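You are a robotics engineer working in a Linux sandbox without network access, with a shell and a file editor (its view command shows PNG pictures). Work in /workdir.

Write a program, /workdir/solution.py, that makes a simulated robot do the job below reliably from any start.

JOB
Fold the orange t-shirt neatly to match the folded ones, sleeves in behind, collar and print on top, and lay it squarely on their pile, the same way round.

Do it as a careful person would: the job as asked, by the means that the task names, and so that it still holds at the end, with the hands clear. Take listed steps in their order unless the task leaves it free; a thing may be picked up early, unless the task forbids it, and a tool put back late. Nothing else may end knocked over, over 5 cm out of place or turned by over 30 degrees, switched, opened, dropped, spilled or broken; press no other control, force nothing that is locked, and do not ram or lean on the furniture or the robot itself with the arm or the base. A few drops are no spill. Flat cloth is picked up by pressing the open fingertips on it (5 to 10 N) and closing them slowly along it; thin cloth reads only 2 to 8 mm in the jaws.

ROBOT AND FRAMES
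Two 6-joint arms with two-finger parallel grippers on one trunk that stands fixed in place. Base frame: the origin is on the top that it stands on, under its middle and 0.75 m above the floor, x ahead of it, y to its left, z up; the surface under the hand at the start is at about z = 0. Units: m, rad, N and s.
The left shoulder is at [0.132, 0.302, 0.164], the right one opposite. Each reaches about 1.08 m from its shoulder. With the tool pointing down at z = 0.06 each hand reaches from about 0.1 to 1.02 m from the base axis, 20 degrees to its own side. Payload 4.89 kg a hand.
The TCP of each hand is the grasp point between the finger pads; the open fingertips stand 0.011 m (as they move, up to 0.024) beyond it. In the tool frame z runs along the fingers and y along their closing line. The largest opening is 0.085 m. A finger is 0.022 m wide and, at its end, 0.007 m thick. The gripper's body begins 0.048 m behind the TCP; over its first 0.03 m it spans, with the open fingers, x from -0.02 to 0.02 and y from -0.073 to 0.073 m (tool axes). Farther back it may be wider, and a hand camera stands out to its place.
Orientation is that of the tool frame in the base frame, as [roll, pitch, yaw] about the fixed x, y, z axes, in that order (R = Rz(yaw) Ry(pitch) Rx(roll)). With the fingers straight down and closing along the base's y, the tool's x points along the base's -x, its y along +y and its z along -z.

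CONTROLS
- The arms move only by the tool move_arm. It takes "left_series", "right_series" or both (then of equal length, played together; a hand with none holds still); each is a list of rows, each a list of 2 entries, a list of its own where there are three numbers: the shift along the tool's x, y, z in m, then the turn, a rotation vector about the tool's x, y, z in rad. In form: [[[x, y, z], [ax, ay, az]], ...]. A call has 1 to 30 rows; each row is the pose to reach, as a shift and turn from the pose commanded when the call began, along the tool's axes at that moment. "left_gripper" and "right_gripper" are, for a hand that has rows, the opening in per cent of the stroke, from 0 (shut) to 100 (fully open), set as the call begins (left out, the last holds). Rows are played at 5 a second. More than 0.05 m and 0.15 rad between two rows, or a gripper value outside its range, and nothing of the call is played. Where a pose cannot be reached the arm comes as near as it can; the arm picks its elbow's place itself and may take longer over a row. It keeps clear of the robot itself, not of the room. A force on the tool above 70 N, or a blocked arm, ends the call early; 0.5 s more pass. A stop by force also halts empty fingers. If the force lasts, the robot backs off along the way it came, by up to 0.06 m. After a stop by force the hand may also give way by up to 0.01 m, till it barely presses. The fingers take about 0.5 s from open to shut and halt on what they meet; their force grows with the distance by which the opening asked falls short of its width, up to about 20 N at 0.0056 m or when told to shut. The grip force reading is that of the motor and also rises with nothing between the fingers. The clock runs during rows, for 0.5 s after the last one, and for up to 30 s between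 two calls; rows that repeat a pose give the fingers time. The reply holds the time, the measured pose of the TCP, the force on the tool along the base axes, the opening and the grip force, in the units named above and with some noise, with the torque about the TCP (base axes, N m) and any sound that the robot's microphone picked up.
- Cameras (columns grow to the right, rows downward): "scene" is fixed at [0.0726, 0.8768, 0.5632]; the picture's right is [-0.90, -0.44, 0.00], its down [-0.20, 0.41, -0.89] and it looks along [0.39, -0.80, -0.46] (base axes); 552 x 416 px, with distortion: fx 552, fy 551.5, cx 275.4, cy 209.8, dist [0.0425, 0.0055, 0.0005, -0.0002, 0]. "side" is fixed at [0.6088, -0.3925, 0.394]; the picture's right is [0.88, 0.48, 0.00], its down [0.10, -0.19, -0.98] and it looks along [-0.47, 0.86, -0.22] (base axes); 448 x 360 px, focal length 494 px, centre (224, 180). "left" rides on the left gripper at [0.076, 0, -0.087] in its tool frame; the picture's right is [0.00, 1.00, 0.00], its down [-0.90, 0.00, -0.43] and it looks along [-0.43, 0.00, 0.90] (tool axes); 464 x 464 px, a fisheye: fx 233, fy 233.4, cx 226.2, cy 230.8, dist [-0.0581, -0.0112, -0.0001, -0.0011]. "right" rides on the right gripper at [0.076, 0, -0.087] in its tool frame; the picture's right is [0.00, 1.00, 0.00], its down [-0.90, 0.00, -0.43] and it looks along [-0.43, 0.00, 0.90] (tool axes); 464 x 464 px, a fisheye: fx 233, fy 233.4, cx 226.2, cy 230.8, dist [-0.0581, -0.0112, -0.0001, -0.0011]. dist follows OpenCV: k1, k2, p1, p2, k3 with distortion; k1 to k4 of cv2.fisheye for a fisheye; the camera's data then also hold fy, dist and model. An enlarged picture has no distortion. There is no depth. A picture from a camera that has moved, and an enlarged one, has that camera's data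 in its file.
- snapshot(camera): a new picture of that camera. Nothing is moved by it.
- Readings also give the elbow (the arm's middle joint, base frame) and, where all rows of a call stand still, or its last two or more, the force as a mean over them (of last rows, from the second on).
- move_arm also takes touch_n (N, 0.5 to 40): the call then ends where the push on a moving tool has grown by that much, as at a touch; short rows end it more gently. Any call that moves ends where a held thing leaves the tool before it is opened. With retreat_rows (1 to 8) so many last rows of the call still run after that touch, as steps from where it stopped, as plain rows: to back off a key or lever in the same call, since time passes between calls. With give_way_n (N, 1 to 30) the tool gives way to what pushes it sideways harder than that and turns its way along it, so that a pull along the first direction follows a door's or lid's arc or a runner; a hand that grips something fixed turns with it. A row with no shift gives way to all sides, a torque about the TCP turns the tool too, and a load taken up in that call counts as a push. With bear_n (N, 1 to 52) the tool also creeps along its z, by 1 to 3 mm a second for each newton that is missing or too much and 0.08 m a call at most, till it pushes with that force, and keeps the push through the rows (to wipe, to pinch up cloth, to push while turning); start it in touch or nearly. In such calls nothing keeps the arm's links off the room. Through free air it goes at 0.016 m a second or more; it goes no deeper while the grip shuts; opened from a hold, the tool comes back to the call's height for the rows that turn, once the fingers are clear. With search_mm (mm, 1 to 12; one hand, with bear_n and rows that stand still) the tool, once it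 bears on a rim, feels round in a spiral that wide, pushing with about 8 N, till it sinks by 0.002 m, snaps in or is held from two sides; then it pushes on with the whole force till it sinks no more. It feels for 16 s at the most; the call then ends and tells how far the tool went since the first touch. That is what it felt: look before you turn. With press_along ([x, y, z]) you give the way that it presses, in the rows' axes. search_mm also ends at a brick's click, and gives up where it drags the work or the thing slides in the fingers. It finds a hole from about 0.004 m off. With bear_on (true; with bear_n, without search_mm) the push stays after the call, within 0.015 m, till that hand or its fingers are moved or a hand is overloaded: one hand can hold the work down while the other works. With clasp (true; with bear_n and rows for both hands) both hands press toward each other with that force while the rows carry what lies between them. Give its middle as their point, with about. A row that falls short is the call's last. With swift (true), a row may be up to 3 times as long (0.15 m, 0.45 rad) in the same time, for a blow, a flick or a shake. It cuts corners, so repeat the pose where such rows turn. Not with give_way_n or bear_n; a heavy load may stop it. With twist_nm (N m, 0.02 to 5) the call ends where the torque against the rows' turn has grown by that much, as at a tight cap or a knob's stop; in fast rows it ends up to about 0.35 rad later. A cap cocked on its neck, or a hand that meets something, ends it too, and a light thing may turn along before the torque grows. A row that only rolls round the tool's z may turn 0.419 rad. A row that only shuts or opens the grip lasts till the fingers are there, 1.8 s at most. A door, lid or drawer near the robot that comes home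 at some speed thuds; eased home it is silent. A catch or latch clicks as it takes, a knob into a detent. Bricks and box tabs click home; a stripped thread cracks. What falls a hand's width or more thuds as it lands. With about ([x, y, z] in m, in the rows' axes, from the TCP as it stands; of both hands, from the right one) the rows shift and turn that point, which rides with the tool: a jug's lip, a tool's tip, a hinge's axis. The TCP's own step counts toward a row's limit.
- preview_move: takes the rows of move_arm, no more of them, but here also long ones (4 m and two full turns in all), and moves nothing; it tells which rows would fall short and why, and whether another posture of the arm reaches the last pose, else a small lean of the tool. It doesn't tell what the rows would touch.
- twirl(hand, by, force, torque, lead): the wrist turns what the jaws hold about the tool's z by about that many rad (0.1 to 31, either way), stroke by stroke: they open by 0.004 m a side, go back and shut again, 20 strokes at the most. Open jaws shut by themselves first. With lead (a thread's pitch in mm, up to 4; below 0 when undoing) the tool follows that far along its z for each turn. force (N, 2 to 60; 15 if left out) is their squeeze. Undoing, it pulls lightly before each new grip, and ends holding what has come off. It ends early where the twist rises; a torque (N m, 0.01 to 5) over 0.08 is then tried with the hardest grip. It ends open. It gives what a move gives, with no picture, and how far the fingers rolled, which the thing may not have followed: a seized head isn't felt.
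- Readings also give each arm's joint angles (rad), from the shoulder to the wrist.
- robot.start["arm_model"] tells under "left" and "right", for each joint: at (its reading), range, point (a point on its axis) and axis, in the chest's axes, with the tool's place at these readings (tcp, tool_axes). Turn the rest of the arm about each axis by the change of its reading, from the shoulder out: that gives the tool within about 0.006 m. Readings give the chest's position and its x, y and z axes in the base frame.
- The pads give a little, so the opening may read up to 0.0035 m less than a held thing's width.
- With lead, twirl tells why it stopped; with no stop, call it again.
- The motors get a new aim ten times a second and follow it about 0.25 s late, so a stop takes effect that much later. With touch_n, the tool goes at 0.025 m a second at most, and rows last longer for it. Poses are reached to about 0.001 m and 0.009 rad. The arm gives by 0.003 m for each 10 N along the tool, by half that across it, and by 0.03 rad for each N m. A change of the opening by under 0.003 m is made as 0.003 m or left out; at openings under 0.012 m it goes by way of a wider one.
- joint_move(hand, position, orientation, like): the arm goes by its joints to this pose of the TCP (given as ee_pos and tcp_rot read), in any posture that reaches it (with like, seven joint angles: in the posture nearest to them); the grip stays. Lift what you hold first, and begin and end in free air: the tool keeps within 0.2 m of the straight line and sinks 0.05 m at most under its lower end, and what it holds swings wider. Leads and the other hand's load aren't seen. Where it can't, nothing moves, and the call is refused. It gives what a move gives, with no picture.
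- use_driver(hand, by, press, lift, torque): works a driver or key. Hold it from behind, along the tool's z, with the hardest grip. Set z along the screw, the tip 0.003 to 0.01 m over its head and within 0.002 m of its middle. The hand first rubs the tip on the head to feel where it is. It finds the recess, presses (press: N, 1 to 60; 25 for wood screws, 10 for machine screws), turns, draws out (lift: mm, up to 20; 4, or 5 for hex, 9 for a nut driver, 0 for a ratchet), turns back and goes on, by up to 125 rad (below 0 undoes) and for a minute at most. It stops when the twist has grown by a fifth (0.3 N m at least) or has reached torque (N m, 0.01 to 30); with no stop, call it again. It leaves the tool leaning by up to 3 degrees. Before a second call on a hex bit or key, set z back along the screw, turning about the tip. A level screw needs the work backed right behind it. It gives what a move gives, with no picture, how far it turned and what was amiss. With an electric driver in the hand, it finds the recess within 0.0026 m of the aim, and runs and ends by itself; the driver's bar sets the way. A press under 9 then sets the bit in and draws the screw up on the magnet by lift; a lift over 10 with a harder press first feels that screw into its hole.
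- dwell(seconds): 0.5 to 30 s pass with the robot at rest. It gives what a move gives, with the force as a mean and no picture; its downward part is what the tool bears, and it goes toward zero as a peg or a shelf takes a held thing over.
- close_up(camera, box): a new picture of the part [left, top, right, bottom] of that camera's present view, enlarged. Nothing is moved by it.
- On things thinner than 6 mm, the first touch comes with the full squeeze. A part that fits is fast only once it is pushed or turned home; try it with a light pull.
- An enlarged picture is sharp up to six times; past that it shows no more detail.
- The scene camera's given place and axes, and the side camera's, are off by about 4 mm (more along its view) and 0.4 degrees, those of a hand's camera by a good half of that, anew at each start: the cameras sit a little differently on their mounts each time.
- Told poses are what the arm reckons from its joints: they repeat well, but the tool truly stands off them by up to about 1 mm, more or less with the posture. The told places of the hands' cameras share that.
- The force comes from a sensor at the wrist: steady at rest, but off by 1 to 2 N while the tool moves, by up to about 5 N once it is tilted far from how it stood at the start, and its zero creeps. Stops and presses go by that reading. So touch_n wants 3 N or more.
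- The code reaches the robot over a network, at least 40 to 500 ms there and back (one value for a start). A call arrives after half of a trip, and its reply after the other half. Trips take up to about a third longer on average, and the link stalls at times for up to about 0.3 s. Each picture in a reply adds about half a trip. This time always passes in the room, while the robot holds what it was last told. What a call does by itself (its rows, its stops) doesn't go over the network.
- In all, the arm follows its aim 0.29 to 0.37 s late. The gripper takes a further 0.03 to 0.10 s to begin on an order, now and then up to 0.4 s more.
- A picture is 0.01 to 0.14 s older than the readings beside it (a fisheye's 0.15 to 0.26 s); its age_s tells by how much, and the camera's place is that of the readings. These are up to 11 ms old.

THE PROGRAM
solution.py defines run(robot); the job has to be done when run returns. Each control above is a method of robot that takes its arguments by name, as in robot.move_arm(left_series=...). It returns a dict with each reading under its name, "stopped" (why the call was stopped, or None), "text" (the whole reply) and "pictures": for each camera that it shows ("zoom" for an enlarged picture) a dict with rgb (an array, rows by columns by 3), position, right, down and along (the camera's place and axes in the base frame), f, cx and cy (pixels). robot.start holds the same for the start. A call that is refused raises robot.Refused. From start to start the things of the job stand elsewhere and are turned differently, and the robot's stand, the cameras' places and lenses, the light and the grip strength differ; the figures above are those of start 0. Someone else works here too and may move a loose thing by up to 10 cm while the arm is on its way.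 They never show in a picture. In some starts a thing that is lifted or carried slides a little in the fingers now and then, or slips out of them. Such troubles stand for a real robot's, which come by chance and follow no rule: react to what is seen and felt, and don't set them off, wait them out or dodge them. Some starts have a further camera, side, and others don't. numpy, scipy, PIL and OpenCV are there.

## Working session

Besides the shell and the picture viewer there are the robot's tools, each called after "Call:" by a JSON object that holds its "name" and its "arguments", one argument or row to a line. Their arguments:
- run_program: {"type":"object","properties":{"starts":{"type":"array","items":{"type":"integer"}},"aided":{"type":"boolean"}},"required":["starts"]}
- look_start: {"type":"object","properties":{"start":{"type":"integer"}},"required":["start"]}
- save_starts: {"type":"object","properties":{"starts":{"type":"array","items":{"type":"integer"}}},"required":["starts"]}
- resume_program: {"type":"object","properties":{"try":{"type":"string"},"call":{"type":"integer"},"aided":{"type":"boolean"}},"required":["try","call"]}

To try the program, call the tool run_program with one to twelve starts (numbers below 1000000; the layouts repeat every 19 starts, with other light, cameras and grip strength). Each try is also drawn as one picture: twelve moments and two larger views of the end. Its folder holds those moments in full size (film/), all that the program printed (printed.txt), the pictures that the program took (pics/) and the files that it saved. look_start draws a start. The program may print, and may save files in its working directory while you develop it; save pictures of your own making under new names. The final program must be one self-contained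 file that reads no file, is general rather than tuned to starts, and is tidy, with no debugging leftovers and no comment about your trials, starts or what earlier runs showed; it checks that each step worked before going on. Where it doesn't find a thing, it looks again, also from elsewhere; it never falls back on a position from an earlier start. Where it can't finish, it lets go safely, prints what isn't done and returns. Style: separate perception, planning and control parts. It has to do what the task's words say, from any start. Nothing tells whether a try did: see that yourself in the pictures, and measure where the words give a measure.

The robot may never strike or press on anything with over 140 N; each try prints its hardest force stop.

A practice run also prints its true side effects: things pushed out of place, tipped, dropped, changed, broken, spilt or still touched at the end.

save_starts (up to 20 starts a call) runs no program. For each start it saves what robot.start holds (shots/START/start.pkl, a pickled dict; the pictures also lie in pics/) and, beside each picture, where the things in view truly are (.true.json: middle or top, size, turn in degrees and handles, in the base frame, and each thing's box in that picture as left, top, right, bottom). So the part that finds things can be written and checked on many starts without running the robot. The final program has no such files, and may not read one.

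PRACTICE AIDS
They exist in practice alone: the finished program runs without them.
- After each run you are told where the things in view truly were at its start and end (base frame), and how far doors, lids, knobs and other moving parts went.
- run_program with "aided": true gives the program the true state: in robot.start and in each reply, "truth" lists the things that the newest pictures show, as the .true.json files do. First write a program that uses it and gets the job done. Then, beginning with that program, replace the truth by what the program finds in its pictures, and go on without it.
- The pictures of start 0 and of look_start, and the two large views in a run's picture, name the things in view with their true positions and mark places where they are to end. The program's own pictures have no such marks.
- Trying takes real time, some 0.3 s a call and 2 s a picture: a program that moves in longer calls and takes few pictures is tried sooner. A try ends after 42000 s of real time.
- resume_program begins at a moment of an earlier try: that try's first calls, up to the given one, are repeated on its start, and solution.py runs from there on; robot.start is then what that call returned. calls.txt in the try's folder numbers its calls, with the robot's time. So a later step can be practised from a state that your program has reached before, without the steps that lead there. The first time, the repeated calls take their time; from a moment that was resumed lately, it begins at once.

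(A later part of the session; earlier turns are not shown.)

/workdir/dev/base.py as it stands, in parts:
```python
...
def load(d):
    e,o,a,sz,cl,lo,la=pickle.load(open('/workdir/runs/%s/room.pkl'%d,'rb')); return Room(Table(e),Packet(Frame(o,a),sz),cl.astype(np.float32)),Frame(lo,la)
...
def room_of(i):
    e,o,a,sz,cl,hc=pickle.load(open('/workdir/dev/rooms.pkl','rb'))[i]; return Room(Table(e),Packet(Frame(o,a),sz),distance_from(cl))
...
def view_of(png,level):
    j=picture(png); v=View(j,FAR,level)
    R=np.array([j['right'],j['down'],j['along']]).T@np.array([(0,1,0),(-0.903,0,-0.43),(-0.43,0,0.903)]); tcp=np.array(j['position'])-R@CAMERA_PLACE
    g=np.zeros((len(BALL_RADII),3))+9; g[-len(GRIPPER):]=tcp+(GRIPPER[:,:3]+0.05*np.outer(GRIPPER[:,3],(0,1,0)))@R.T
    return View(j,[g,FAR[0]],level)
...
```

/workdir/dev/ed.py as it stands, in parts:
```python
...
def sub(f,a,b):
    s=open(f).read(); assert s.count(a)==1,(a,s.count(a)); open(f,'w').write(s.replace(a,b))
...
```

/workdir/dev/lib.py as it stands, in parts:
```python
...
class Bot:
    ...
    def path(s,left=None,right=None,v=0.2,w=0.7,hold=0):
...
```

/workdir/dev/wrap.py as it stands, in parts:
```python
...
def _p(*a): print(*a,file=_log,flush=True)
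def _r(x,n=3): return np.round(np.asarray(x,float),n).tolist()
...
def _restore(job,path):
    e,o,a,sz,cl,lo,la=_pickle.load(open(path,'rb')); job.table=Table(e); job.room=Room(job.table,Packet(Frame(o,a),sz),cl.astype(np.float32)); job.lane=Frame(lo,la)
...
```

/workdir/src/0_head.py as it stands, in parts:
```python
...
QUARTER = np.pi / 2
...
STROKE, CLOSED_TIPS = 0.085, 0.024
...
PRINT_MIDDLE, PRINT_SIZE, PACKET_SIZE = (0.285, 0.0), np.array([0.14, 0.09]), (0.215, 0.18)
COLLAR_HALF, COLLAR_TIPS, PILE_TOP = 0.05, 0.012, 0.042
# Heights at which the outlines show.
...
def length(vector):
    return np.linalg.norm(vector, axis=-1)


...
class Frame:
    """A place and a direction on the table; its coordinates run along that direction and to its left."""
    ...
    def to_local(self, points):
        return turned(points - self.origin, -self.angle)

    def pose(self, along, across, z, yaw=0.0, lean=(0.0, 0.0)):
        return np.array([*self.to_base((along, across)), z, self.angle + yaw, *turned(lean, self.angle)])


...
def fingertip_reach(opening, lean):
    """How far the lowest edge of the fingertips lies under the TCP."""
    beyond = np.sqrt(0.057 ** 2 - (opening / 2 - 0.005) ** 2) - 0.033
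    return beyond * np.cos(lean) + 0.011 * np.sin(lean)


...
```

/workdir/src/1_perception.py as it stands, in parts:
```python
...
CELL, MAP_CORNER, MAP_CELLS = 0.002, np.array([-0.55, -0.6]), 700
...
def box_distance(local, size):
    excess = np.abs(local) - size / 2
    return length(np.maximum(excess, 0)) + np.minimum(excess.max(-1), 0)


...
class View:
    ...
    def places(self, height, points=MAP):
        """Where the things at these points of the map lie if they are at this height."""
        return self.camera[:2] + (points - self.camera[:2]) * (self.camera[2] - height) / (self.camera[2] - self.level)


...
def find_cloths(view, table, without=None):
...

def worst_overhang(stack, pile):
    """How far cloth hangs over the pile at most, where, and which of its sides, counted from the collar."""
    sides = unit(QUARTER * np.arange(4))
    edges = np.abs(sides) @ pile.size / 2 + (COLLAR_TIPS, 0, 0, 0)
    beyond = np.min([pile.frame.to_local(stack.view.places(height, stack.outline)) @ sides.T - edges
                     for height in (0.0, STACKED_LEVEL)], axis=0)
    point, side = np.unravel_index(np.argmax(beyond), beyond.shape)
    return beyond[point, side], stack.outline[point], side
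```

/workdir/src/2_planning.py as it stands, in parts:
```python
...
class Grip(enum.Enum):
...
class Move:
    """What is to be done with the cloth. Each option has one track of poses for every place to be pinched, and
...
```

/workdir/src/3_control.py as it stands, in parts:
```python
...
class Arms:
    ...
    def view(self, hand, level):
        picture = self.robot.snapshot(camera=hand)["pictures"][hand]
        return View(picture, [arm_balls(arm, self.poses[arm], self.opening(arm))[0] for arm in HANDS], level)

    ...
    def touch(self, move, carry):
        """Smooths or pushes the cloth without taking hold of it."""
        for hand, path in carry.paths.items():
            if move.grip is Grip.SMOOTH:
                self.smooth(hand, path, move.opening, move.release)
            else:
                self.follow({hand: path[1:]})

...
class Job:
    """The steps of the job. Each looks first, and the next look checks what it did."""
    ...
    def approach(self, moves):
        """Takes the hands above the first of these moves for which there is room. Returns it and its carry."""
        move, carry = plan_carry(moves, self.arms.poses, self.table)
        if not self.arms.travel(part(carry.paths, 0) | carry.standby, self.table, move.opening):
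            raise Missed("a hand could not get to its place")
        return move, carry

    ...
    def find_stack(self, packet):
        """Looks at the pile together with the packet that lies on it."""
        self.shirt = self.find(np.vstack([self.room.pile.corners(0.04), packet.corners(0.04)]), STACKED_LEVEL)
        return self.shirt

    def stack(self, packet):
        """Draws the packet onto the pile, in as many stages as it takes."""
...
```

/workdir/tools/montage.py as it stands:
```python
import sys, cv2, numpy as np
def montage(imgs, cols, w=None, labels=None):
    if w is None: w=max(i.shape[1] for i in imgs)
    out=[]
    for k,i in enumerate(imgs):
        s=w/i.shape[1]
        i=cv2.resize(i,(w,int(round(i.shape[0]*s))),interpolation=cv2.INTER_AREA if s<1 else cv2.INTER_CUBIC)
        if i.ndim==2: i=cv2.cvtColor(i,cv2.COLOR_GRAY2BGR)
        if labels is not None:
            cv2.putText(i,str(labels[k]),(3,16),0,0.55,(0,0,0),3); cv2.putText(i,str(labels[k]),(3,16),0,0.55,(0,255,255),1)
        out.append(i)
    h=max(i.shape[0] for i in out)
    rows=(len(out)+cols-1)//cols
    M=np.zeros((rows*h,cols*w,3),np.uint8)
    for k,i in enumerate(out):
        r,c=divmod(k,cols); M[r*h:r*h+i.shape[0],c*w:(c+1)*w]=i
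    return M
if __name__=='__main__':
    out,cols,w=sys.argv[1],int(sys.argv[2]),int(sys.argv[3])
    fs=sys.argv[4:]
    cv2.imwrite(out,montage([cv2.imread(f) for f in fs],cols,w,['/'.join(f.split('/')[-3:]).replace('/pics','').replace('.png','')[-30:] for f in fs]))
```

```bash
cd /workdir && export OMP_NUM_THREADS=1 OPENBLAS_NUM_THREADS=1; cat > dev/t111.py <<'EOF'
# print offset from the pile's middle line before / after smoothing, and of the pile's own top shirt
exec(open('/workdir/dev/base.py').read())
from multiprocessing import Pool
def mids(c,F):
    w=F.to_local(c.white); w=w[np.abs(w[:,1])<0.085]
    return [np.mean(np.percentile(w[(w[:,0]>a)&(w[:,0]<b),1],(3,97))) if ((w[:,0]>a)&(w[:,0]<b)).sum()>20 else np.nan for a,b in ((-0.12,-0.055),(-0.04,0.05))]
def job(a):
    b,l=a; s,*v=l.split(); v=np.array(v,float); F=Frame(v[:2],np.radians(v[2]+90)); d='%s_start%s'%(b,s); room=room_of(int(s)%19)
    pngs=sorted(glob.glob('/workdir/runs/%s/pics/*.png'%d)); n=[int(os.path.basename(x)[:3]) for x in pngs]
    gap=max(i for i in range(len(n)-1) if n[i+1]-n[i]>=9); out=[]
    for x in (pngs[gap],pngs[-1]):
        c=min(find_cloths(view_of(x,0.05),room.table),key=lambda c:length(c.centre-F.origin)); o=F.to_local(c.outline)
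        out+=mids(c,F)+[F.to_local(c.white.mean(0))[1]]
    return s,out,F.to_local(v[5:7])[1],F.to_local(v[3:5])[1]
A=[(b,l) for b in ('046','047','056') for l in open('/workdir/dev/ends/%s.txt'%b)]
with Pool(4) as p: R=p.map(job,A)
for s,o,n,c in R: print(s,'L%-2d'%(int(s)%19),'before',' '.join('%5.0f'%(1000*v) for v in o[:3]),' after',' '.join('%5.0f'%(1000*v) for v in o[3:]),' change %4.0f %4.0f'%(1000*(o[3]-o[0]),1000*(o[4]-o[1])),' neck %4.0f centre %4.0f'%(1000*n,1000*c))
M=np.array([o+[n,c] for s,o,n,c in R])*1000; print(np.nanmean(M,0),np.nanstd(M,0)); print(np.corrcoef(np.nan_to_num(M).T))
EOF
python dev/t111.py
```

```text
1000 L12 before    -9    -4    -7  after    -5    -1    -4  change    3    3  neck    7 centre   -2
1001 L13 before     2    -5    -3  after     4    -1    -1  change    2    3  neck   -8 centre    1
1002 L14 before     4     3     2  after     2     2     0  change   -2   -1  neck   10 centre    4
1003 L15 before     2     1    -2  after     8     8     6  change    6    7  neck    2 centre    3
1004 L16 before    -5   -10   -11  after    -3    -6    -7  change    2    4  neck  -18 centre   -5
1005 L17 before   -14   -20   -22  after   -17   -23   -24  change   -3   -2  neck  -14 centre    3
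1006 L18 before   -11   -13   -12  after   -10   -16   -16  change    1   -3  neck   -9 centre   -3
1007 L0  before   -11    -9   -10  after    -7   -17   -14  change    4   -8  neck  -11 centre   -2
1008 L1  before    -6    -9   -10  after   -19   -26   -26  change  -13  -18  neck  -28 centre   -6
1009 L2  before     5    -3    -1  after     3    -2    -1  change   -1    1  neck   -1 centre    2
1010 L3  before    -6    -2    -7  after    -8    -9   -12  change   -2   -7  neck    0 centre    4
1011 L4  before    -9   -12   -14  after   -12   -21   -18  change   -3   -9  neck  -16 centre   -3
1012 L5  before     0    -1    -3  after    -1    -1    -2  change   -2   -0  neck    6 centre    2
1013 L6  before   -10   -11   -12  after   -13   -24   -21  change   -2  -13  neck  -10 centre   -2
1014 L7  before    24     8    16  after    23     9    12  change   -1    0  neck   -7 centre   -6
1015 L8  before     3    -3    -2  after     5   -11    -7  change    2   -8  neck  -15 centre   -7
1016 L9  before   -13   -12   -15  after    -9    -7   -10  change    4    5  neck   -7 centre   -7
1017 L10 before    -4    -0    -2  after   -16   -16   -16  change  -12  -15  neck   13 centre    2
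1018 L11 before     1    -1    -1  after     4    -6    -3  change    3   -6  neck   -3 centre    5
1019 L12 before    -4   -12   -10  after    -6   -21   -15  change   -2   -9  neck  -24 centre  -16
1020 L13 before     1    -0     0  after    -3    -9    -7  change   -3   -9  neck    3 centre   -4
1021 L14 before     2    -3     3  after    -2    -2     1  change   -3    1  neck   15 centre    1
1022 L15 before     3     6     3  after     6     4     2  change    3   -2  neck   11 centre    8
1023 L16 before     4     1    -0  after     1   -11    -7  change   -3  -12  neck   -9 centre   -1
1024 L17 before    -1    -1    -5  after    -6    -8   -11  change   -5   -8  neck    5 centre    2
1025 L18 before    -3    -0    -2  after     2     9     5  change    5    9  neck   17 centre   12
1026 L0  before    -1    -3    -5  after     9    14    12  change   10   17  neck   11 centre    4
1027 L1  before    -5    -2    -6  after   -10   -13   -13  change   -5  -11  neck   -4 centre   -1
1028 L2  before    -9   -15   -15  after    -8   -16   -15  change    1   -1  neck  -19 centre   -9
1029 L3  before     6     7     4  after     5    -2    -2  change   -1   -9  neck    1 centre   -0
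1030 L4  before     9    12    10  after    -1    -0    -2  change  -10  -12  neck   13 centre    6
1031 L5  before    -5    -4    -5  after    -2    -0    -3  change    3    4  neck    1 centre    1
1032 L6  before     5     2     1  after     1    -8    -4  change   -4   -9  neck    6 centre    5
1033 L7  before     2    -0    -1  after    -3    -8   -10  change   -4   -7  neck    5 centre    1
1034 L8  before    -3     0    -1  after     8    21    15  change   11   21  neck   28 centre    6
1035 L9  before     4    -1    -0  after    -1   -12    -9  change   -5  -12  neck  -14 centre   -8
[-1.449 -3.188 -4.045 -2.217 -6.398 -6.286 -1.726 -0.213] [ 7.228  6.759  7.275  8.257 10.73   9.533 12.348  5.453]
[[1.    0.822 0.929 0.791 0.491 0.618 0.275 0.147]
 [0.822 1.    0.943 0.66  0.614 0.653 0.618 0.459]
 [0.929 0.943 1.    0.748 0.591 0.682 0.518 0.314]
 [0.791 0.66  0.748 1.    0.805 0.906 0.392 0.245]
 [0.491 0.614 0.591 0.805 1.    0.969 0.744 0.535]
 [0.618 0.653 0.682 0.906 0.969 1.    0.665 0.444]
 [0.275 0.618 0.518 0.392 0.744 0.665 1.    0.764]
 [0.147 0.459 0.314 0.245 0.535 0.444 0.764 1.   ]]
```

```bash
cd /workdir && export OMP_NUM_THREADS=1 OPENBLAS_NUM_THREADS=1; sed -n 43,70p src/1_perception.py; sed -n 39,77p src/2_planning.py; sed -n 246,338p src/2_planning.py; cat > dev/t112.py <<'EOF'
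exec(open('/workdir/dev/base.py').read())
from multiprocessing import Pool
def job(a):
    b,l=a; s,*v=l.split(); v=np.array(v,float); F=Frame(v[:2],np.radians(v[2]+90)); d='%s_start%s'%(b,s); room=room_of(int(s)%19)
    x=sorted(glob.glob('/workdir/runs/%s/pics/*.png'%d))[-1]
    c=min(find_cloths(view_of(x,0.05),room.table),key=lambda c:length(c.centre-F.origin))
    return s,x,F.origin,F.angle,c.white,c.view.camera,c.outline,F.to_local(v[5:7]),F.to_local(v[3:5])
A=[(b,l) for b in ('046','047','056') for l in open('/workdir/dev/ends/%s.txt'%b)]
with Pool(4) as p: R=p.map(job,A)
pickle.dump(R,open('/workdir/dev/prints.pkl','wb'))
for z in (0.05,0.06,0.065,0.07,0.08):
    X=[];Y=[]
    for s,x,o,a,w,cam,O,neck,c in R:
        F=Frame(o,a); w=F.to_local(cam[:2]+(w-cam[:2])*(cam[2]-z)/(cam[2]-0.05)); w=w[np.abs(w[:,1])<0.085]
        X.append([np.mean(np.percentile(w[(w[:,0]>a)&(w[:,0]<b),1],(3,97))) for a,b in ((-0.12,-0.055),(-0.04,0.05))]+[1]); Y.append(neck[1])
    X,Y=np.array(X),np.array(Y); k=np.linalg.lstsq(X,Y,rcond=None)[0]; k1=np.linalg.lstsq(X[:,1:],Y,rcond=None)[0]
    print(z,k,'res %.4f'%np.std(Y-X@k),k1,'res %.4f'%np.std(Y-X[:,1:]@k1))
EOF
python dev/t112.py
```

```text
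class View:
    """A hand camera's picture, redrawn from straight above as a map of a level plane."""

    def __init__(self, picture, arms, height):
        camera = np.asarray(picture["position"])
        self.camera, self.level = camera, height
        points = np.dstack([MAP, np.full(MAP.shape[:2], height)])
        axes = np.array([picture["right"], picture["down"], picture["along"]])
        x, y, z = np.moveaxis((points - camera) @ axes.T, -1, 0)
        radius = np.hypot(x, y) + 1e-9
        angle = np.arctan2(radius, z)
        scale = angle * np.polyval([*picture["dist"][::-1], 1.0], angle ** 2) / radius
        column, row = picture["cx"] + picture["f"] * scale * x, picture["cy"] + picture["fy"] * scale * y
        rgb = cv2.GaussianBlur(picture["rgb"].astype(np.float32), (0, 0), 0.7)
        self.rgb = cv2.remap(rgb, column.astype(np.float32), row.astype(np.float32), cv2.INTER_LINEAR)
        self.redness = (self.rgb[..., 0] - self.rgb[..., 1]) / (self.rgb[..., 0] + self.rgb[..., 1] + 10)

        balls = np.concatenate([*arms, POST_BALLS[:, :3]])
        radii = 1.08 * np.concatenate([BALL_RADII, BALL_RADII, POST_BALLS[:, 3]])
        covered = hidden(camera, points[2::4, 2::4].reshape(-1, 3), balls, radii).reshape(MAP_CELLS // 4, -1)
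        in_picture = (np.minimum(column, row) > 0) & (column < rgb.shape[1] - 1) & (row < rgb.shape[0] - 1)
        self.seen = (angle < FIELD_OF_VIEW) & in_picture & ~covered.repeat(4, 0).repeat(4, 1)

    def places(self, height, points=MAP):
        """Where the things at these points of the map lie if they are at this height."""
        return self.camera[:2] + (points - self.camera[:2]) * (self.camera[2] - height) / (self.camera[2] - self.level)


class Grip(enum.Enum):
    PINCH = "flat cloth on the table"
    FEEL = "flat cloth at an unknown height"
    CLUTCH = "cloth that stands in a heap"
    PUSH = "cloth that is only pushed"
    SMOOTH = "cloth that is only smoothed"

    @property
    def holds(self):
        return self not in (Grip.PUSH, Grip.SMOOTH)


@dataclass
class Move:
    """What is to be done with the cloth. Each option has one track of poses for every place to be pinched, and
    costs by the reluctance more than the one before it. Beyond its cost limit, the move counts as cramped. The
    openings are those for taking and for letting go. A packet that is drawn onto the pile is steered by it."""

    options: list
    opening: float
    release: float
    grip: Grip = Grip.PINCH
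    reluctance: float = 0.5
    cost_limit: float = 8.0
    stretch: bool = False
    undo_on_slip: bool = False
    steer_by: Packet = None


@dataclass
class Carry:
    """A move given to the hands. Their paths run from above the cloth onto it, and end with two poses off it."""

    paths: dict
    standby: dict
    cost: float
    gap: float


class Leaning:
    """The ways in which a hand may lean about its fingertips along a track. Where they touch, both have to."""

    def __init__(self, hand, track, table, touching=None):
        self.poses = np.repeat(track[:, None], len(LEANS), axis=1)
        leans = turned(LEANS, track[:, None, 3])
        self.poses[..., :2] += CLOSED_TIPS * leans
        self.poses[..., 4:] += leans
        self.balls, self.gaps = arm_gap(hand, self.poses, table)
        self.costs = crowding(self.gaps) + 2 * (LEANS ** 2).sum(-1) + 10 * shortfall(0.65, length(self.poses[..., 4:]))
        if touching is None:
            self.costs[0, LEANS.any(-1)] = np.inf
        else:
            self.costs[touching] += np.where(LEANS[:, 1] == 0, 3 * LEANS[:, 0] ** 2, np.inf)

    def best(self, other_balls=None):
        """The cheapest run of leans beside the other arm: its poses, balls, cost and least gap."""
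        apart = np.ones_like(self.gaps) if other_balls is None else arms_apart(self.balls, other_balls[:, None])
        costs, changes = self.costs + crowding(apart), 3 * ((LEANS[:, None] - LEANS) ** 2).sum(-1)
        totals = [costs[0]]
        for cost in costs[1:]:
            totals.append(cost + (totals[-1] + changes).min(-1))
        picks = [np.argmin(totals[-1])]
        for total in totals[-2::-1]:
            picks.insert(0, np.argmin(total + changes[picks[0]]))
        run = np.arange(len(picks)), picks
        return self.poses[run], self.balls[run], totals[-1].min(), min(self.gaps[run].min(), apart[run].min())


def lean_together(leanings):
    """A carry by one hand or by two that lean in turn to make room for each other."""
    runs = {hand: leaning.best() for hand, leaning in leanings.items()}
    if len(runs) == 2 and arms_apart(runs["left"][1], runs["right"][1]).min() < WANTED_GAP:
        for hand in HANDS * 2:
            runs[hand] = leanings[hand].best(runs[OTHER[hand]][1])
    paths, _, costs, gaps = zip(*runs.values())
    return Carry(dict(zip(runs, paths)), {}, sum(costs), min(gaps))


def with_leaving(track):
    """A track with two more poses that draw the opened fingers forward and up out of the cloth."""
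    last = track[-1]
    forward = unit(heading(last - track[-2]))
    out = last + (*(0.02 * forward), 0.04, 0, 0, 0)
    return np.vstack([track, out, lifted(out, out[2] + 0.06) * (1, 1, 1, 1, 0.5, 0.5)])


def way_back(paths, poses):
    """Paths from these poses back to where the cloth was taken, and off it."""
    reached = 1 + np.argmin(sum(length(path[1:-2, :3] - poses[hand][:3]) for hand, path in paths.items()))
    return {hand: with_leaving(np.vstack([poses[hand], shifted_up(path[max(reached - 1, 1):0:-1], 0.004)]))
            for hand, path in paths.items()}


def carries_of(tracks, table, grip=Grip.PINCH):
    """Every way to share these tracks among the hands and to turn the hands on them."""
    leanings, touching = {}, 1 if grip.holds else slice(1, -2)
    for (index, track), hand in itertools.product(enumerate(tracks), HANDS):
        track = with_leaving(np.vstack([shifted_up(track[0], 0.09), track]))
        roll = np.mean(swing_to(hand, track) - track[:, 3]) / np.pi
        turns = [(0, 0, 0, np.pi * halves, 0, 0) for halves in (np.floor(roll), np.floor(roll) + 1)]
        leanings[index, hand] = [Leaning(hand, track + turn, table, touching) for turn in turns]
    return [lean_together(dict(zip(hands, choice))) for hands in itertools.permutations(HANDS, len(tracks))
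            for choice in itertools.product(*(leanings[key] for key in enumerate(hands)))]


def best_carry(move, poses, table):
    """The option, the hands and their turns with which a move has the most room."""
    carries = []
    for rank, tracks in enumerate(move.options):
        for carry in carries_of(tracks, table, move.grip):
            turning = sum(abs(path[0, 3] - poses[hand][3]) for hand, path in carry.paths.items())
            carry.cost += move.reluctance * rank + 0.03 * turning + (np.inf if carry.gap < LEAST_GAP else 0.0)
            carries.append(carry)
        if min(carry.cost for carry in carries) < move.reluctance * (rank + 1) + 1:
            break
    return min(carries, key=lambda carry: carry.cost)


def plan_carry(moves, poses, table):
    """The first of these moves that has ample room, or else the least cramped one, and its carry."""
    choices = []
    for move in moves:
        choices.append((move, best_carry(move, poses, table)))
        if choices[-1][1].cost < move.cost_limit:
            break
    move, carry = min(choices, key=lambda choice: choice[1].cost)
    if carry.cost == np.inf:
        raise Trouble("the arms have no room to handle the shirt where it lies")
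    for hand in set(HANDS) - set(carry.paths):
        carry.standby[hand] = plan_standby(hand, poses[hand], carry.paths[OTHER[hand]], table)[0]
    return move, carry

0.05 [-0.88   1.402  0.005] res 0.0070 [0.857 0.004] res 0.0082
0.06 [-0.857  1.404  0.005] res 0.0073 [0.875 0.004] res 0.0083
0.065 [-0.921  1.488  0.005] res 0.0069 [0.912 0.004] res 0.0081
0.07 [-0.909  1.499  0.005] res 0.0069 [0.927 0.004] res 0.0081
0.08 [-0.903  1.539  0.005] res 0.0070 [0.959 0.004] res 0.0081
```

```bash
cd /workdir && cat build.sh dev/lib.py dev/ed.py; sed -n 1,12p src/1_perception.py; for r in 056_start1034 046_start1008 056_start1026 046_start1005 047_start1013 047_start1019 046_start1011 056_start1028; do echo $r $(tail -1 runs/$r/calls.txt); done
```

```text
#!/bin/bash
# usage: build.sh [dev [extra file]]
cd /workdir; cat src/[0-9]_*.py > solution.py
[ "$1" = dev ] && cat dev/wrap.py $2 >> solution.py
python -c "import ast;ast.parse(open('solution.py').read())"; wc -l solution.py
import numpy as np, cv2, time, sys, os, json
from scipy.spatial.transform import Rotation as Rot, Slerp
sys.path.insert(0,'/workdir/tools')
from cam import *
from montage import montage
DOWN=np.diag([-1.,1,-1])
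def Rz(a): return Rot.from_euler('z',a,degrees=True).as_matrix()
def Ry(a): return Rot.from_euler('y',a,degrees=True).as_matrix()
def Rx(a): return Rot.from_euler('x',a,degrees=True).as_matrix()
def down(yaw=0,pitch=0,roll=0):
    "yaw: heading of the camera's forward tilt; pitch>0 tips the fingers toward that heading"
    return Rz(yaw)@Ry(-pitch)@Rx(roll)@DOWN
def ang(A,B): return np.linalg.norm(Rot.from_matrix(A.T@B).as_rotvec())
class Bot:
    def __init__(s,robot):
        s.r=robot; s.last=robot.start; s.p={}; s.R={}; s.n=0; s.sync(); s.truth=robot.start.get('truth')
    def meas(s,h): return np.array(s.last[h+'_ee_pos']),Rot.from_euler('xyz',s.last[h+'_tcp_rot']).as_matrix()
    def sync(s,hs=('left','right')):
        for h in hs: s.p[h],s.R[h]=s.meas(h)
    def call(s,name,**k):
        t=time.time(); r=getattr(s.r,name)(**k); s.n+=1
        if 'left_ee_pos' in r: s.last=r
        if r.get('truth') is not None: s.truth=r['truth']
        s.dt=time.time()-t
        return r
    def shirt(s):
        for t in s.truth or []:
            if t['name']=='orange t-shirt': return t
    def rows(s,h,poses):
        return [[(s.R[h].T@(p-s.p[h])).tolist(),Rot.from_matrix(s.R[h].T@R).as_rotvec().tolist()] for p,R in poses]
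    def play(s,paths,grip=None,verbose=True,**k):
        n=len(next(iter(paths.values())))
        for i in range(0,n,30):
            a=dict(k)
            for h,P in paths.items():
                a[h+'_series']=s.rows(h,P[i:i+30])
                if grip and h in grip and i==0: a[h+'_gripper']=grip[h]
            r=s.call('move_arm',**a)
            for h,P in paths.items():
                s.p[h],s.R[h]=P[i:i+30][-1]
                p,R=s.meas(h)
                if r['stopped'] or 'bear_n' in k or np.linalg.norm(p-s.p[h])>0.008 or ang(R,s.R[h])>0.05: s.sync([h])
            if verbose:
                extra=[l for l in r['text'].split('\n') if not any(l.startswith(x) for x in('t:','left_','right_','chest')) and 'joints allow' not in l]
                print('#%d t=%.1f (%.0fs)'%(s.n,r['t'],s.dt),*['%s %s o=%.4f F=%s'%(h[0],r[h+'_ee_pos'],r[h+'_opening'],r[h+'_force']) for h in paths],r['stopped'] or '',*extra)
            if r['stopped']: break
        return r
    def path(s,left=None,right=None,v=0.2,w=0.7,hold=0):
        "waypoint lists (p,R) or p"
        W={h:x for h,x in(('left',left),('right',right)) if x is not None}
        cur={h:(s.p[h],s.R[h]) for h in W}; out={h:[] for h in W}
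        for j in range(len(next(iter(W.values())))):
            nxt={}
            for h in W:
                x=W[h][j]
                nxt[h]=(np.array(x[0],float),x[1]) if len(x)==2 else (np.array(x,float),cur[h][1])
            n=max(1,*[int(np.ceil(max(np.linalg.norm(nxt[h][0]-cur[h][0])/(v*0.2),ang(cur[h][1],nxt[h][1])/(w*0.2)))) for h in W])
            for h in W:
                rv=Rot.from_matrix(cur[h][1].T@nxt[h][1]).as_rotvec()
                for i in range(1,n+1): out[h].append((cur[h][0]+(nxt[h][0]-cur[h][0])*i/n,cur[h][1]@Rot.from_rotvec(rv*i/n).as_matrix()))
            cur=nxt
        for h in W: out[h]+=[out[h][-1]]*hold
        return out
    def go(s,left=None,right=None,v=0.2,w=0.7,hold=0,grip=None,**k):
        return s.play(s.path(left,right,v,w,hold),grip,**k)
    def grip(s,n=3,**g):
        k={x:g.pop(x) for x in list(g) if x not in('left','right')}
        return s.play({h:[(s.p[h],s.R[h])]*n for h in g},g,**k)
    def snap(s,c):
        return s.call('snapshot',camera=c)['pictures'][c]
    def zoom(s,c,box):
        return s.call('close_up',camera=c,box=[int(x) for x in box])['pictures']['zoom']
    def show(s,*cs,name='a',w=560,cols=None):
        ps=[s.snap(c) if isinstance(c,str) else c for c in cs]
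        ims=[(p['rgb'] if isinstance(p,dict) else p)[:,:,::-1].copy() for p in ps]
        cv2.imwrite('/workdir/viz/%s.png'%name,montage(ims,cols or min(3,len(ims)),w))
        return ps
def box_for(cam,P,rad):
    "square picture box around a ball"
    U,_=project(cam,np.array(P,float)); d=np.linalg.norm(np.array(P)-cam['position']); r=rad/d*cam['f']
    h,w=cam['rgb'].shape[:2]
    return [max(0,U[0]-r),max(0,U[1]-r),min(w,U[0]+r),min(h,U[1]+r)]
def handcam(b,h):
    c0=b.r.start['pictures'][h]; p0=np.array(b.r.start[h+'_ee_pos']); R0=Rot.from_euler('xyz',b.r.start[h+'_tcp_rot']).as_matrix()
    p,R=b.meas(h); c=dict(c0); M=R@R0.T
    c['position']=p+M@(c0['position']-p0)
    for k in('right','down','along'): c[k]=M@c0[k]
    return c
def tr(b):
    s=b.shirt()
    if s: print('  TRUTH c',s['centre'],'own',s['own_corners'],'neck',s['neck'],'open',s['lies_open'],'top',s['top_z'])
    return s
def ext(o): return 0.024-0.057*(1-np.sqrt(1-((o/2-0.005)/0.057)**2))
def pinch(b,T,o=0.045,z0=0.0,above=0.07):
    "T: hand -> (x,y,yaw)"
    b.go(**{h:[((t[0],t[1],z0+above),down(t[2]))] for h,t in T.items()},grip={h:o/0.085*100 for h in T},v=0.24)
    b.go(**{h:[(t[0],t[1],z0+ext(o)+0.0005)] for h,t in T.items()},v=0.1)
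    b.grip(n=1,**{h:0 for h in T})
def which(robot):
    import pickle
    for i in range(19):
        s=pickle.load(open('/workdir/shots/%d/start.pkl'%i,'rb'))
        if np.allclose(s['left_ee_pos'],robot.start['left_ee_pos'],atol=2e-3) and np.allclose(s['right_ee_pos'],robot.start['right_ee_pos'],atol=2e-3): return i
def u2(a): return np.array([np.cos(np.radians(a)),np.sin(np.radians(a))])
def startno(): return int(os.getcwd().split('start')[-1].split('_')[0])
def pinch2(b,T,o=0.045,force=6,z0=0.0,above=0.06,near=0.010,n=3,mode=0):
    "T: hand -> (x,y,yaw)"
    b.go(**{h:[((t[0],t[1],z0+above),down(t[2])),((t[0],t[1],z0+ext(o)+near),down(t[2]))] for h,t in T.items()},grip={h:o/0.085*100 for h in T},v=0.24)
    if mode==0:
        b.play({h:[(b.p[h],b.R[h])]*n for h in T},bear_n=force)
        b.play({h:[(b.p[h],b.R[h])]*1 for h in T},{h:0 for h in T},bear_n=force)
    elif mode==1:
        b.play({h:[(b.p[h],b.R[h])]*n for h in T},bear_n=force)
        b.play({h:[(b.p[h]+[0,0,0.0015*i],b.R[h]) for i in (1,2,3)] for h in T},{h:0 for h in T})
    else:
        b.play({h:[(b.p[h]+[0,0,0.001*i],b.R[h]) for i in (1,2,3)] for h in T},{h:0 for h in T})
import contextlib, functools
def logged(f):
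    @functools.wraps(f)
    def g(robot):
        t=time.time()
        with open('log.txt','w',buffering=1) as o, contextlib.redirect_stdout(o):
            print(time.ctime()); f(robot)
        print('%.0f s real'%(time.time()-t))
    return g
def grab(b,T,o=0.04,force=6,z0=0.0,above=0.06,pre=None):
    "T: hand -> (x,y,R)"
    b.go(**{h:[((t[0],t[1],z0+above),t[2]),((t[0],t[1],z0+ext(o)+0.004),t[2])] for h,t in T.items()},grip={h:o/0.085*100 for h in T},v=0.24)
    b.play({h:[(b.p[h],b.R[h])]*3 for h in T},bear_n=force)
    b.play({h:[(b.p[h],b.R[h])]*1 for h in T},{h:0 for h in T},bear_n=force)
def arc(p0,p1,h,R0,R1,n):
    out=[]; rv=Rot.from_matrix(R0.T@R1).as_rotvec(); p0=np.array(p0,float); p1=np.array(p1,float)
    for i in range(1,n+1):
        a=np.pi*i/n; s=(1-np.cos(a))/2
        out.append((p0+(p1-p0)*s+[0,0,h*np.sin(a)],R0@Rot.from_rotvec(rv*i/n).as_matrix()))
    return out
def grab2(b,T,o=0.035,z0=0.0,above=0.08,lift=0.002):
    "T: hand -> (x,y,R); plain position control"
    z=z0+ext(o)+0.002
    b.go(**{h:[((t[0],t[1],z0+above),t[2]),((t[0],t[1],z+0.008),t[2]),((t[0],t[1],z),t[2])] for h,t in T.items()},grip={h:o/0.085*100 for h in T},v=0.24)
    b.play({h:[(b.p[h]+[0,0,lift],b.R[h])] for h in T},{h:0 for h in T})
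def ortho(pics,B,z=0.004):
    acc=0;w=0
    for p in pics:
        im,ok=top(p,*B,z=z); acc=acc+im*1.0;w=w+ok
    return grid((acc/np.maximum(w,1)[...,None]).astype(np.uint8)[:,:,::-1],*B,step=0.05)
def orange(rgb):
    f=cv2.GaussianBlur(rgb.astype(np.float32),(0,0),1)+4
    return (f[...,0]/f[...,1]>1.45)&(f[...,0]/f[...,2]>1.6)
def blob(pic,B,z=0.004,near=None):
    "points of the orange blob nearest to a place"
    im,ok=top(pic,*B,z=z); m=(orange(im)&ok).astype(np.uint8)
    m=cv2.morphologyEx(m,cv2.MORPH_OPEN,np.ones((5,5)))
    cs=[c[:,0] for c in cv2.findContours(m,cv2.RETR_EXTERNAL,cv2.CHAIN_APPROX_NONE)[0] if cv2.contourArea(c)*B[4]**2>0.008]
    cs=[np.stack([B[1]-c[:,1]*B[4],B[3]-c[:,0]*B[4]],1) for c in cs]
    return min(cs,key=lambda c:np.linalg.norm(c.mean(0)-near))
def rect(c,hint):
    (x,y),(w,h),a=cv2.minAreaRect((c*1000).astype(np.float32))
    a=a+90*np.round((hint-a)/90); u=u2(a); v=u2(a+90)
    return np.array([x,y])/1000,a,np.ptp(c@u),np.ptp(c@v)
def savefig(name,pic,B,z=0.004): cv2.imwrite('o_%s.png'%name,ortho([pic],B,z))
H,V,P,C='/workdir/src/0_head.py','/workdir/src/1_perception.py','/workdir/src/2_planning.py','/workdir/src/3_control.py'
def sub(f,a,b):
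    s=open(f).read(); assert s.count(a)==1,(a,s.count(a)); open(f,'w').write(s.replace(a,b))
def block(f,first,until,new):
    s=open(f).read(); assert s.count(first)==1,(first,s.count(first)); i=s.index(first); j=s.index(until,i+1) if until else len(s); open(f,'w').write(s[:i]+new+s[j:])
# ======================================================================================================
# Perception
# ======================================================================================================

CELL, MAP_CORNER, MAP_CELLS = 0.002, np.array([-0.55, -0.6]), 700
MAP = MAP_CORNER + CELL * np.dstack(np.meshgrid(np.arange(MAP_CELLS), np.arange(MAP_CELLS)))
FIELD_OF_VIEW = 1.03
FLAT, NEARLY_FLAT = 0.028, 0.05
POST_BALLS = np.concatenate([np.linspace((*first, radius), (*last, radius), count)
                             for (first, last, radius), count in zip(POST, (50, 1, 5, 1))])


056_start1034 110 291.2 s snapshot
046_start1008 96 237.9 s snapshot
056_start1026 98 227.6 s snapshot
046_start1005 108 288.0 s snapshot
047_start1013 107 263.9 s snapshot
047_start1019 105 283.6 s snapshot
046_start1011 104 290.6 s snapshot
056_start1028 98 240.6 s snapshot
```

```bash
cd /workdir && cat dev/wrap.py; cat dev/x98.py
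```

```text
# ---- development wrapper ----
import os as _os, sys as _sys, time as _time, pickle as _pickle, traceback as _tb, functools as _ft
_log=None; _n=[0]; _truth=[None]; _marks=[]; _imgs=[]; _job=[None]; _t=[0.0]
def _p(*a): print(*a,file=_log,flush=True)
def _r(x,n=3): return np.round(np.asarray(x,float),n).tolist()
class _Proxy:
    def __init__(s,r): s._r=r; s.start=r.start; s.Refused=r.Refused
    def __getattr__(s,name):
        f=getattr(s._r,name)
        def g(**k):
            t=_time.time(); _n[0]+=1
            try: r=f(**k)
            except Exception as e: _p('#%d REFUSED'%_n[0],name,e); raise
            if r.get('truth') is not None: _truth[0]=r['truth']
            if 't' in r: _t[0]=r['t']
            if name=='move_arm':
                hs=[h for h in HANDS if h+'_series' in k]
                extra=[l[:260] for l in r['text'].split('\n') if not l.startswith(('t:','left_','right_','chest')) and 'joints allow' not in l and not l.startswith(('stops so far','hardest press')) and l!=r['stopped']]
                _p('  #%d t=%.1f (%.0fs) n=%d'%(_n[0],r['t'],_time.time()-t,len(k[hs[0]+'_series'])),*['%s=%s'%(a,v if isinstance(v,bool) else round(v,1)) for a,v in k.items() if 'series' not in a and a!='right_gripper' or a=='right_gripper' and len(hs)==1],
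                   *['%s %s o=%.4f F=%s'%(h[0],_r(r[h+'_ee_pos']),r[h+'_opening'],r[h+'_force']) for h in hs],'STOP '+r['stopped'][:110] if r['stopped'] else '',*['NOTE '+e for e in extra if e.strip()])
            return r
        return g
def _tr():
    for t in _truth[0] or []:
        if t['name']=='orange t-shirt': _p('TRUTH c',t['centre'],'own',t.get('own_corners'),'neck',t.get('neck'),'open',t.get('lies_open'),'top',t.get('top_z'))
        elif 'folded' in t['name']: _p('PILE',{k:v for k,v in t.items() if k in('centre','top_z','turn','neck','corners')})
def _px(p): return tuple(int(round(v)) for v in (np.asarray(p)-MAP_CORNER)/CELL)
def _save():
    if not _imgs: return
    im,c,label,k=_imgs[-1]; im=im.transpose(1,0,2)[::-1,::-1]; x,y=_px(c); R,C=MAP_CELLS-1-x,MAP_CELLS-1-y; r=160
    im=np.pad(im,((r,r),(r,r),(0,0)))[R:R+2*r,C:C+2*r].copy(); cv2.putText(im,'%s #%d'%(label,k),(3,14),0,0.5,(0,255,255),1)
    cv2.imwrite('v%02d.png'%len(_imgs),im)
def _mark(P,col,rad=1):
    if _imgs:
        for p in np.atleast_2d(P): cv2.circle(_imgs[-1][0],_px(p),rad,col,-1)
        _save()
def _wrap(owner,name,after=None,before=None):
    f=getattr(owner,name) if not isinstance(owner,dict) else owner[name]
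    @_ft.wraps(f)
    def g(*a,**k):
        if before: before(*a,**k)
        t=_time.process_time()
        try: r=f(*a,**k)
        except Trouble as e: _p('TROUBLE in',name,':',e); raise
        if after: after(r,_time.process_time()-t,*a,**k)
        return r
    if isinstance(owner,dict): owner[name]=g
    else: setattr(owner,name,g)
_G=globals(); _views={}
def _after_cloths(r,dt,view,*a,**k):
    for c in r: _views[id(c)]=view
    while len(_views)>5: _views.pop(next(iter(_views)))
def _after_find(c,dt,*a,**k):
    v=_views[id(c)]; im=v.rgb[:,:,::-1].astype(np.uint8).copy(); im[~v.seen]=im[~v.seen]//2+np.uint8([60,0,0])
    for p in c.outline[::3]: im[_px(p)[::-1]]=(0,255,0)
    _imgs.append((im,c.centre,_os.getcwd().split('start')[-1],_n[0])); _save()
    _p('FOUND v%02d #%d c=%s area=%.3f span=%.3f unseen=%.2f white=%d'%(len(_imgs),_n[0],_r(c.centre),c.area,c.span,c.unseen,len(c.white))); _tr()
    j=_job[0]
    if j.room is not None: _pickle.dump((j.table.edges,j.room.pile.frame.origin,j.room.pile.frame.angle,j.room.pile.size,np.minimum(j.room.clutter,9).astype(np.float16),j.lane.origin,j.lane.angle),open('room.pkl','wb'))
def _after_fit(r,dt,cloth,guess=None,folded=()):
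    _p('FIT',folded,_r(r[0].origin),round(np.degrees(r[0].angle),1),'misfit %.3f'%r[1])
    if r[1]<0.05: _mark(r[0].to_base(shirt_outline(folded)),(255,255,0),0)
def _after_packet(r,dt,*a,**k):
    _p('PACKET',r and (_r(r.frame.origin),round(float(np.degrees(r.frame.angle)),1),_r(r.size)))
    if r: _mark(r.corners(),(255,255,0),2)
def _after_carry(r,dt,*a):
    move,c=r; _p('STEP',getattr(move,'name','?'),'after #%d t=%.0f'%(_n[0],_t[0]))
    _p('CARRY cost %.1f gap %.3f cpu %.1f'%(c.cost,c.gap,dt),*['%s %s yaw %.0f lean %s'%(h[0],_r(p[1,:2]),np.degrees(p[1,3]),_r(p[1,4:],2)) for h,p in c.paths.items()])
    for h,p in c.paths.items(): _mark(p[1,:2],(255,0,255) if h=='left' else (255,0,0),3)
_wrap(_G,'find_cloths',_after_cloths); _wrap(Job,'find',_after_find); _wrap(_G,'fit_shirt',_after_fit); _wrap(_G,'fit_packet',_after_packet); _wrap(_G,'plan_carry',_after_carry)
_wrap(_G,'find_table',lambda r,dt,*a:_p('TABLE',['%.0f:%.3f%s'%(np.degrees(heading(n)),d,'w'*w) for n,d,w in r.edges]))
_wrap(_G,'plan_lane',lambda r,dt,*a:_p('LANE',_r(r.origin),round(np.degrees(r.angle))))
_wrap(_G,'plan_view',lambda r,dt,*a:_p('  view',r[0],_r(r[1][r[0]],2),'cpu %.1f'%dt))
_wrap(_G,'plan_transit',lambda r,dt,*a:dt>0.3 and _p('  transit cpu %.1f'%dt))
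_wrap(_G,'has_moved',lambda r,dt,*a:r and _p('MOVED?'))
for _name in ('plan_draw_out','plan_corner_lift','plan_hem_lift','plan_side_fold','plan_half_fold','plan_tow','plan_smoothing','plan_tuck'):
    _wrap(_G,_name,after=(lambda nm:lambda r,*a,**k:setattr(r,'name',nm))(_name))
_wrap(_G,'worst_overhang',lambda r,dt,c,pile:_p('OVER %.3f side %d at'%(r[0],r[2]),_r(pile.frame.to_local(r[1]))))
_wrap(_G,'by_its_collar',lambda r,dt,*a:_p('ONPILE',_r(_job[0].room.pile.frame.to_local(r.frame.origin))))
def _after_tail(r,dt,view,table,pile):
    s='TAIL %.3f'%r
    for t in _truth[0] or []:
        if t['name']=='orange t-shirt' and t.get('own_corners'):
            own=np.array(t['own_corners']); s+=' true hem %s %s neck %s'%(_r(pile.frame.to_local(own[0,:2])),_r(pile.frame.to_local(own[1,:2])),_r(pile.frame.to_local(np.array(t['neck'][:2]))))
    _p(s)
_wrap(_G,'tail_offset',_after_tail)
_wrap(_G,'steered',lambda r,dt,hand,path,shift,*a:_p('STEER %.3f turn %.0f aside %.3f'%(shift,np.degrees(r[0,3]-path[0,3]),length(r[0,:2]-path[0,:2]))))
_wrap(_G,'collar_end',lambda r,dt,*a:_p('COLLAR %.3f'%r))
_wrap(_G,'plan_retreat',lambda *a:_p('RETREAT'))
for _name in('grasp','travel','convey'): _wrap(Arms,_name)
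_init=Job.__init__
def _newinit(s,r): _init(s,r); _job[0]=s
Job.__init__=_newinit
def _restore(job,path):
    e,o,a,sz,cl,lo,la=_pickle.load(open(path,'rb')); job.table=Table(e); job.room=Room(job.table,Packet(Frame(o,a),sz),cl.astype(np.float32)); job.lane=Frame(lo,la)
_run=run
def run(robot):
    global _log
    _log=open('log.txt','w'); t=_time.time(); _p(_time.ctime())
    try: (_G.get('_resume') or _run)(_Proxy(robot))
    except Exception: _p(_tb.format_exc()); print('CRASH')
    _p('CALLS',_n[0]); print('%.0f s real, t=%.0f'%(_time.time()-t,_t[0]))
import glob as _glob
def _layout_room():
    s=int(_os.getcwd().split('start')[-1].split('_')[0].split('/')[0])%19
    return [p for p in sorted(_glob.glob('/workdir/runs/0*_start*/room.pkl')) if int(p.split('start')[1].split('/')[0].split('_')[0])%19==s and '018'<=p.split('/')[-2][:3]<'046'][-1]
def _resume(robot):
    job=Job(robot); _restore(job,_layout_room()); lane=job.lane; a=job.arms
    c=job.find_shirt(lane.to_base([*grid((-0.02, 0.15, 0.32), (-0.23, 0.15)), (0.46, -0.15), (0.46, 0.15)]))
    f,mis=fit_shirt(c,lane,{1}); f=Frame(f.origin,f.angle+heading(collar_middle(c,f)))
    edges=side_edges(c,f,-1); _p('EDGES',_r(edges))
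    moves=[plan_side_fold(edges,c.inner,f,-1,job.room,b) for b in _BERTHS]
    move,carry=job.approach(moves); _p('BERTH',[m is move for m in moves].index(True))
    for h,p in carry.paths.items():
        for q in p: _p(h,_r(f.to_local(q[:2])),'z %.3f turn %.0f lean'%(q[2],np.degrees(wrap(2*(q[3]-f.angle))/2)),_r(turned(q[4:],-f.angle),2))
    h=max(carry.paths,key=lambda h:f.to_local(carry.paths[h][1,:2])[0])
    a.robot.snapshot(camera=h)
    a.grasp(part(carry.paths,1),move.opening,move.grip); a.robot.snapshot(camera=h)
    a.convey(part(carry.paths,slice(2,7))); a.robot.snapshot(camera=h)
    a.convey(part(carry.paths,slice(7,-2))); a.robot.snapshot(camera=h)
    a.release(part(carry.paths,slice(-2,None)),move.release); a.robot.snapshot(camera=h)
    c=job.find_shirt(c.surroundings(0.02)); o=f.to_local(c.outline)
    s='ERR '+' '.join('%.0f'%(1000*(np.median(-o[(o[:,0]>lo)&(o[:,0]<hi)&(o[:,1]<-0.03),1])-FOLD_LINE)) for lo,hi in ((0.36,0.4),(0.28,0.34),(0.16,0.24),(0.01,0.05))); _p(s); print(s)
```

```bash
cd /workdir && export OMP_NUM_THREADS=1 OPENBLAS_NUM_THREADS=1; cp -r src src_056; cat > dev/t113.py <<'EOF'
exec(open('/workdir/dev/base.py').read())
R=pickle.load(open('/workdir/dev/prints.pkl','rb'))
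def feats(w):
    out={}
    for nm,(a,b) in dict(up=(-0.04,0.05),top=(0.0,0.06),all=(-0.12,0.06),low=(-0.12,-0.055)).items():
        u=w[(w[:,0]>a)&(w[:,0]<b),1]; out[nm+'pc']=np.mean(np.percentile(u,(3,97))); out[nm+'pc10']=np.mean(np.percentile(u,(10,90))); out[nm+'mean']=u.mean(); out[nm+'n']=len(u)
    hi=np.percentile(w[:,0],97); u=w[w[:,0]>hi-0.03,1]; out['beam']=np.mean(np.percentile(u,(5,95))); out['beammed']=np.median(u); out['hi']=hi
    return out
Fs=[];Y=[]
for s,x,o,a,w,cam,O,neck,c in R:
    F=Frame(o,a); w=F.to_local(cam[:2]+(w-cam[:2])*(cam[2]-0.068)/(cam[2]-0.05)); n0=len(w); w=w[np.abs(w[:,1])<0.085]; Fs.append(feats(w)); Y.append(neck[1])
    print(s,n0,len(w),Fs[-1]['upn'],'%.3f'%Fs[-1]['hi'],'%5.0f %5.0f %5.0f'%(1000*Fs[-1]['uppc'],1000*Fs[-1]['beam'],1000*neck[1]),end=' | ' if len(Y)%3 else '\n')
Y=np.array(Y)
for k in Fs[0]:
    if k[-1]=='n' and k[-4:]!='mean': continue
    X=np.array([f[k] for f in Fs]); p=np.polyfit(X,Y,1); print(k,p,'res %.4f'%np.std(Y-np.polyval(p,X)),'bias %.4f'%np.mean(Y-X))
EOF
python dev/t113.py
```

```text
1000 1280 1280 602 0.042    -3    -5     7 | 1001 1456 1456 697 0.043    -1   -11    -8 | 1002 1452 1452 650 0.038     1    -5    10
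1003 1428 1428 620 0.031     5    -2     2 | 1004 1924 1924 873 0.088    -5     8   -18 | 1005 1397 1397 800 0.045   -21   -36   -14
1006 1245 1245 511 0.027   -16   -27    -9 | 1007 1509 1509 651 0.039   -16   -25   -11 | 1008 1436 1436 574 0.035   -25   -36   -28
1009 1493 1493 580 0.025    -2   -11    -1 | 1010 1388 1388 596 0.036    -9   -17     0 | 1011 1683 1683 697 0.031   -20   -29   -16
1012 1524 1524 686 0.043    -1    -8     6 | 1013 1303 1303 576 0.028   -22   -31   -10 | 1014 1501 1501 655 0.036     8   -28    -7
1015 1280 1280 621 0.032   -11   -22   -15 | 1016 1470 1470 642 0.039    -7   -15    -7 | 1017 1302 1302 462 0.023   -14   -17    13
1018 1676 1676 732 0.032    -6   -15    -3 | 1019 1593 1593 664 0.025   -19   -29   -24 | 1020 1604 1604 744 0.042    -8   -17     3
1021 1770 1770 442 0.013    -2    -1    15 | 1022 1661 1661 889 0.052     3    -6    11 | 1023 1317 1317 578 0.033   -11   -22    -9
1024 1400 1400 597 0.033    -8   -15     5 | 1025 1464 1464 683 0.043    11     5    17 | 1026 1771 1771 898 0.049    13     8    11
1027 1400 1400 577 0.033   -12   -21    -4 | 1028 1364 1364 609 0.035   -16   -25   -19 | 1029 1457 1457 667 0.039    -3   -12     1
1030 1588 1588 589 0.028     0    -4    13 | 1031 1363 1363 572 0.035     0    -8     1 | 1032 1411 1411 552 0.026    -6   -14     6
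1033 1967 1967 983 0.098    -6   -44     5 | 1034 1525 1525 656 0.037    20    18    28 | 1035 1655 1655 713 0.038   -12   -23   -14
uppc [0.92  0.004] res 0.0081 bias 0.0044
uppc10 [0.911 0.006] res 0.0080 bias 0.0069
upmean [0.9   0.007] res 0.0077 bias 0.0082
toppc [0.848 0.011] res 0.0071 bias 0.0128
toppc10 [0.885 0.011] res 0.0068 bias 0.0127
topmean [0.879 0.012] res 0.0067 bias 0.0136
allpc [0.764 0.   ] res 0.0108 bias 0.0009
allpc10 [0.911 0.002] res 0.0093 bias 0.0026
allmean [0.909 0.004] res 0.0092 bias 0.0043
lowpc [ 0.637 -0.   ] res 0.0113 bias 0.0006
lowpc10 [ 0.661 -0.   ] res 0.0110 bias 0.0006
lowmean [ 0.656 -0.   ] res 0.0108 bias 0.0009
beam [0.612 0.007] res 0.0092 bias 0.0133
beammed [0.795 0.011] res 0.0074 bias 0.0146
hi [-0.021 -0.001] res 0.0123 bias -0.0398
```

```bash
cd /workdir && export OMP_NUM_THREADS=1 OPENBLAS_NUM_THREADS=1; python - <<'EOF'
exec(open('dev/ed.py').read())
sub(V,'''def worst_overhang(stack, pile):''','''def top_offset(stack, pile):
    """How far the top layer of the packet lies to the left of the pile's middle line, by the emblem of its print."""
    white = pile.frame.to_local(stack.view.places(STACKED_TOP, stack.white))
    emblem = white[box_distance(white, (0.085, 0.15)) < 0, 1]
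    return emblem.mean() - EMBLEM_ACROSS if 0.001 < len(emblem) * CELL ** 2 < 0.0045 else 0.0


def worst_overhang(stack, pile):''')
sub(H,'''COLLAR_HALF, COLLAR_TIPS, PILE_TOP = 0.05, 0.012, 0.042''','''COLLAR_HALF, COLLAR_TIPS, EMBLEM_ACROSS, PILE_TOP, STACKED_TOP = 0.05, 0.012, -0.007, 0.042, 0.068''')
EOF
cat > dev/x120.py <<'EOF'
import glob as _glob
def _layout_room():
    s=int(_os.getcwd().split('start')[-1].split('_')[0].split('/')[0])%19
    return [p for p in sorted(_glob.glob('/workdir/runs/0*_start*/room.pkl')) if int(p.split('start')[1].split('/')[0].split('_')[0])%19==s and '018'<=p.split('/')[-2][:3]<'046'][-1]
def _slide(offset,pile,mode,h):
    s=np.sign(offset)
    if mode=='across':
        z=PILE_TOP+h+fingertip_reach(STROKE,0.0)
        opts=[[np.array([pile.frame.pose(al,ac,z) for ac in (offset/2,offset/2,offset/6,-offset/6,-offset/2,-offset/2)])] for al in (0.05,0.02,-0.01)]
    else:
        z=PILE_TOP+h+fingertip_reach(STROKE,0.0)
        opts=[[np.array([pile.frame.pose(al,-0.03*s-k*offset,z,QUARTER) for k in (0,0,1/3,2/3,1,1)])] for al in (0.03,0.0,-0.02)]
    for (t,) in opts: t[0,2]+=0.02; t[-1,2]+=0.02
    return Move(opts,STROKE,STROKE,Grip.PUSH,reluctance=3.0)
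def _resume(robot):
    job=Job(robot); _restore(job,_layout_room()); pile=job.room.pile
    def look():
        o=top_offset(job.find_stack(pile),pile); t=[t for t in _truth[0] or [] if t['name']=='orange t-shirt']
        s='OFFSET %.3f'%o+(' neck %s centre %s top %.3f'%(_r(pile.frame.to_local(np.array(t[0]['neck'][:2]))),_r(pile.frame.to_local(np.array(t[0]['centre'][:2]))),t[0]['top_z']) if t else ''); _p(s); print(s); return o
    o=look()
    for mode,h in _PLAN:
        if abs(o)<0.006: break
        try: job.arms.touch(*job.approach([_slide(o,pile,mode,h)]))
        except Trouble as e: print(e); break
        o=look()
_PLAN=[('across',0.014),('across',0.014)]
EOF
./build.sh dev dev/x120.py
```

```text
1775 solution.py
```

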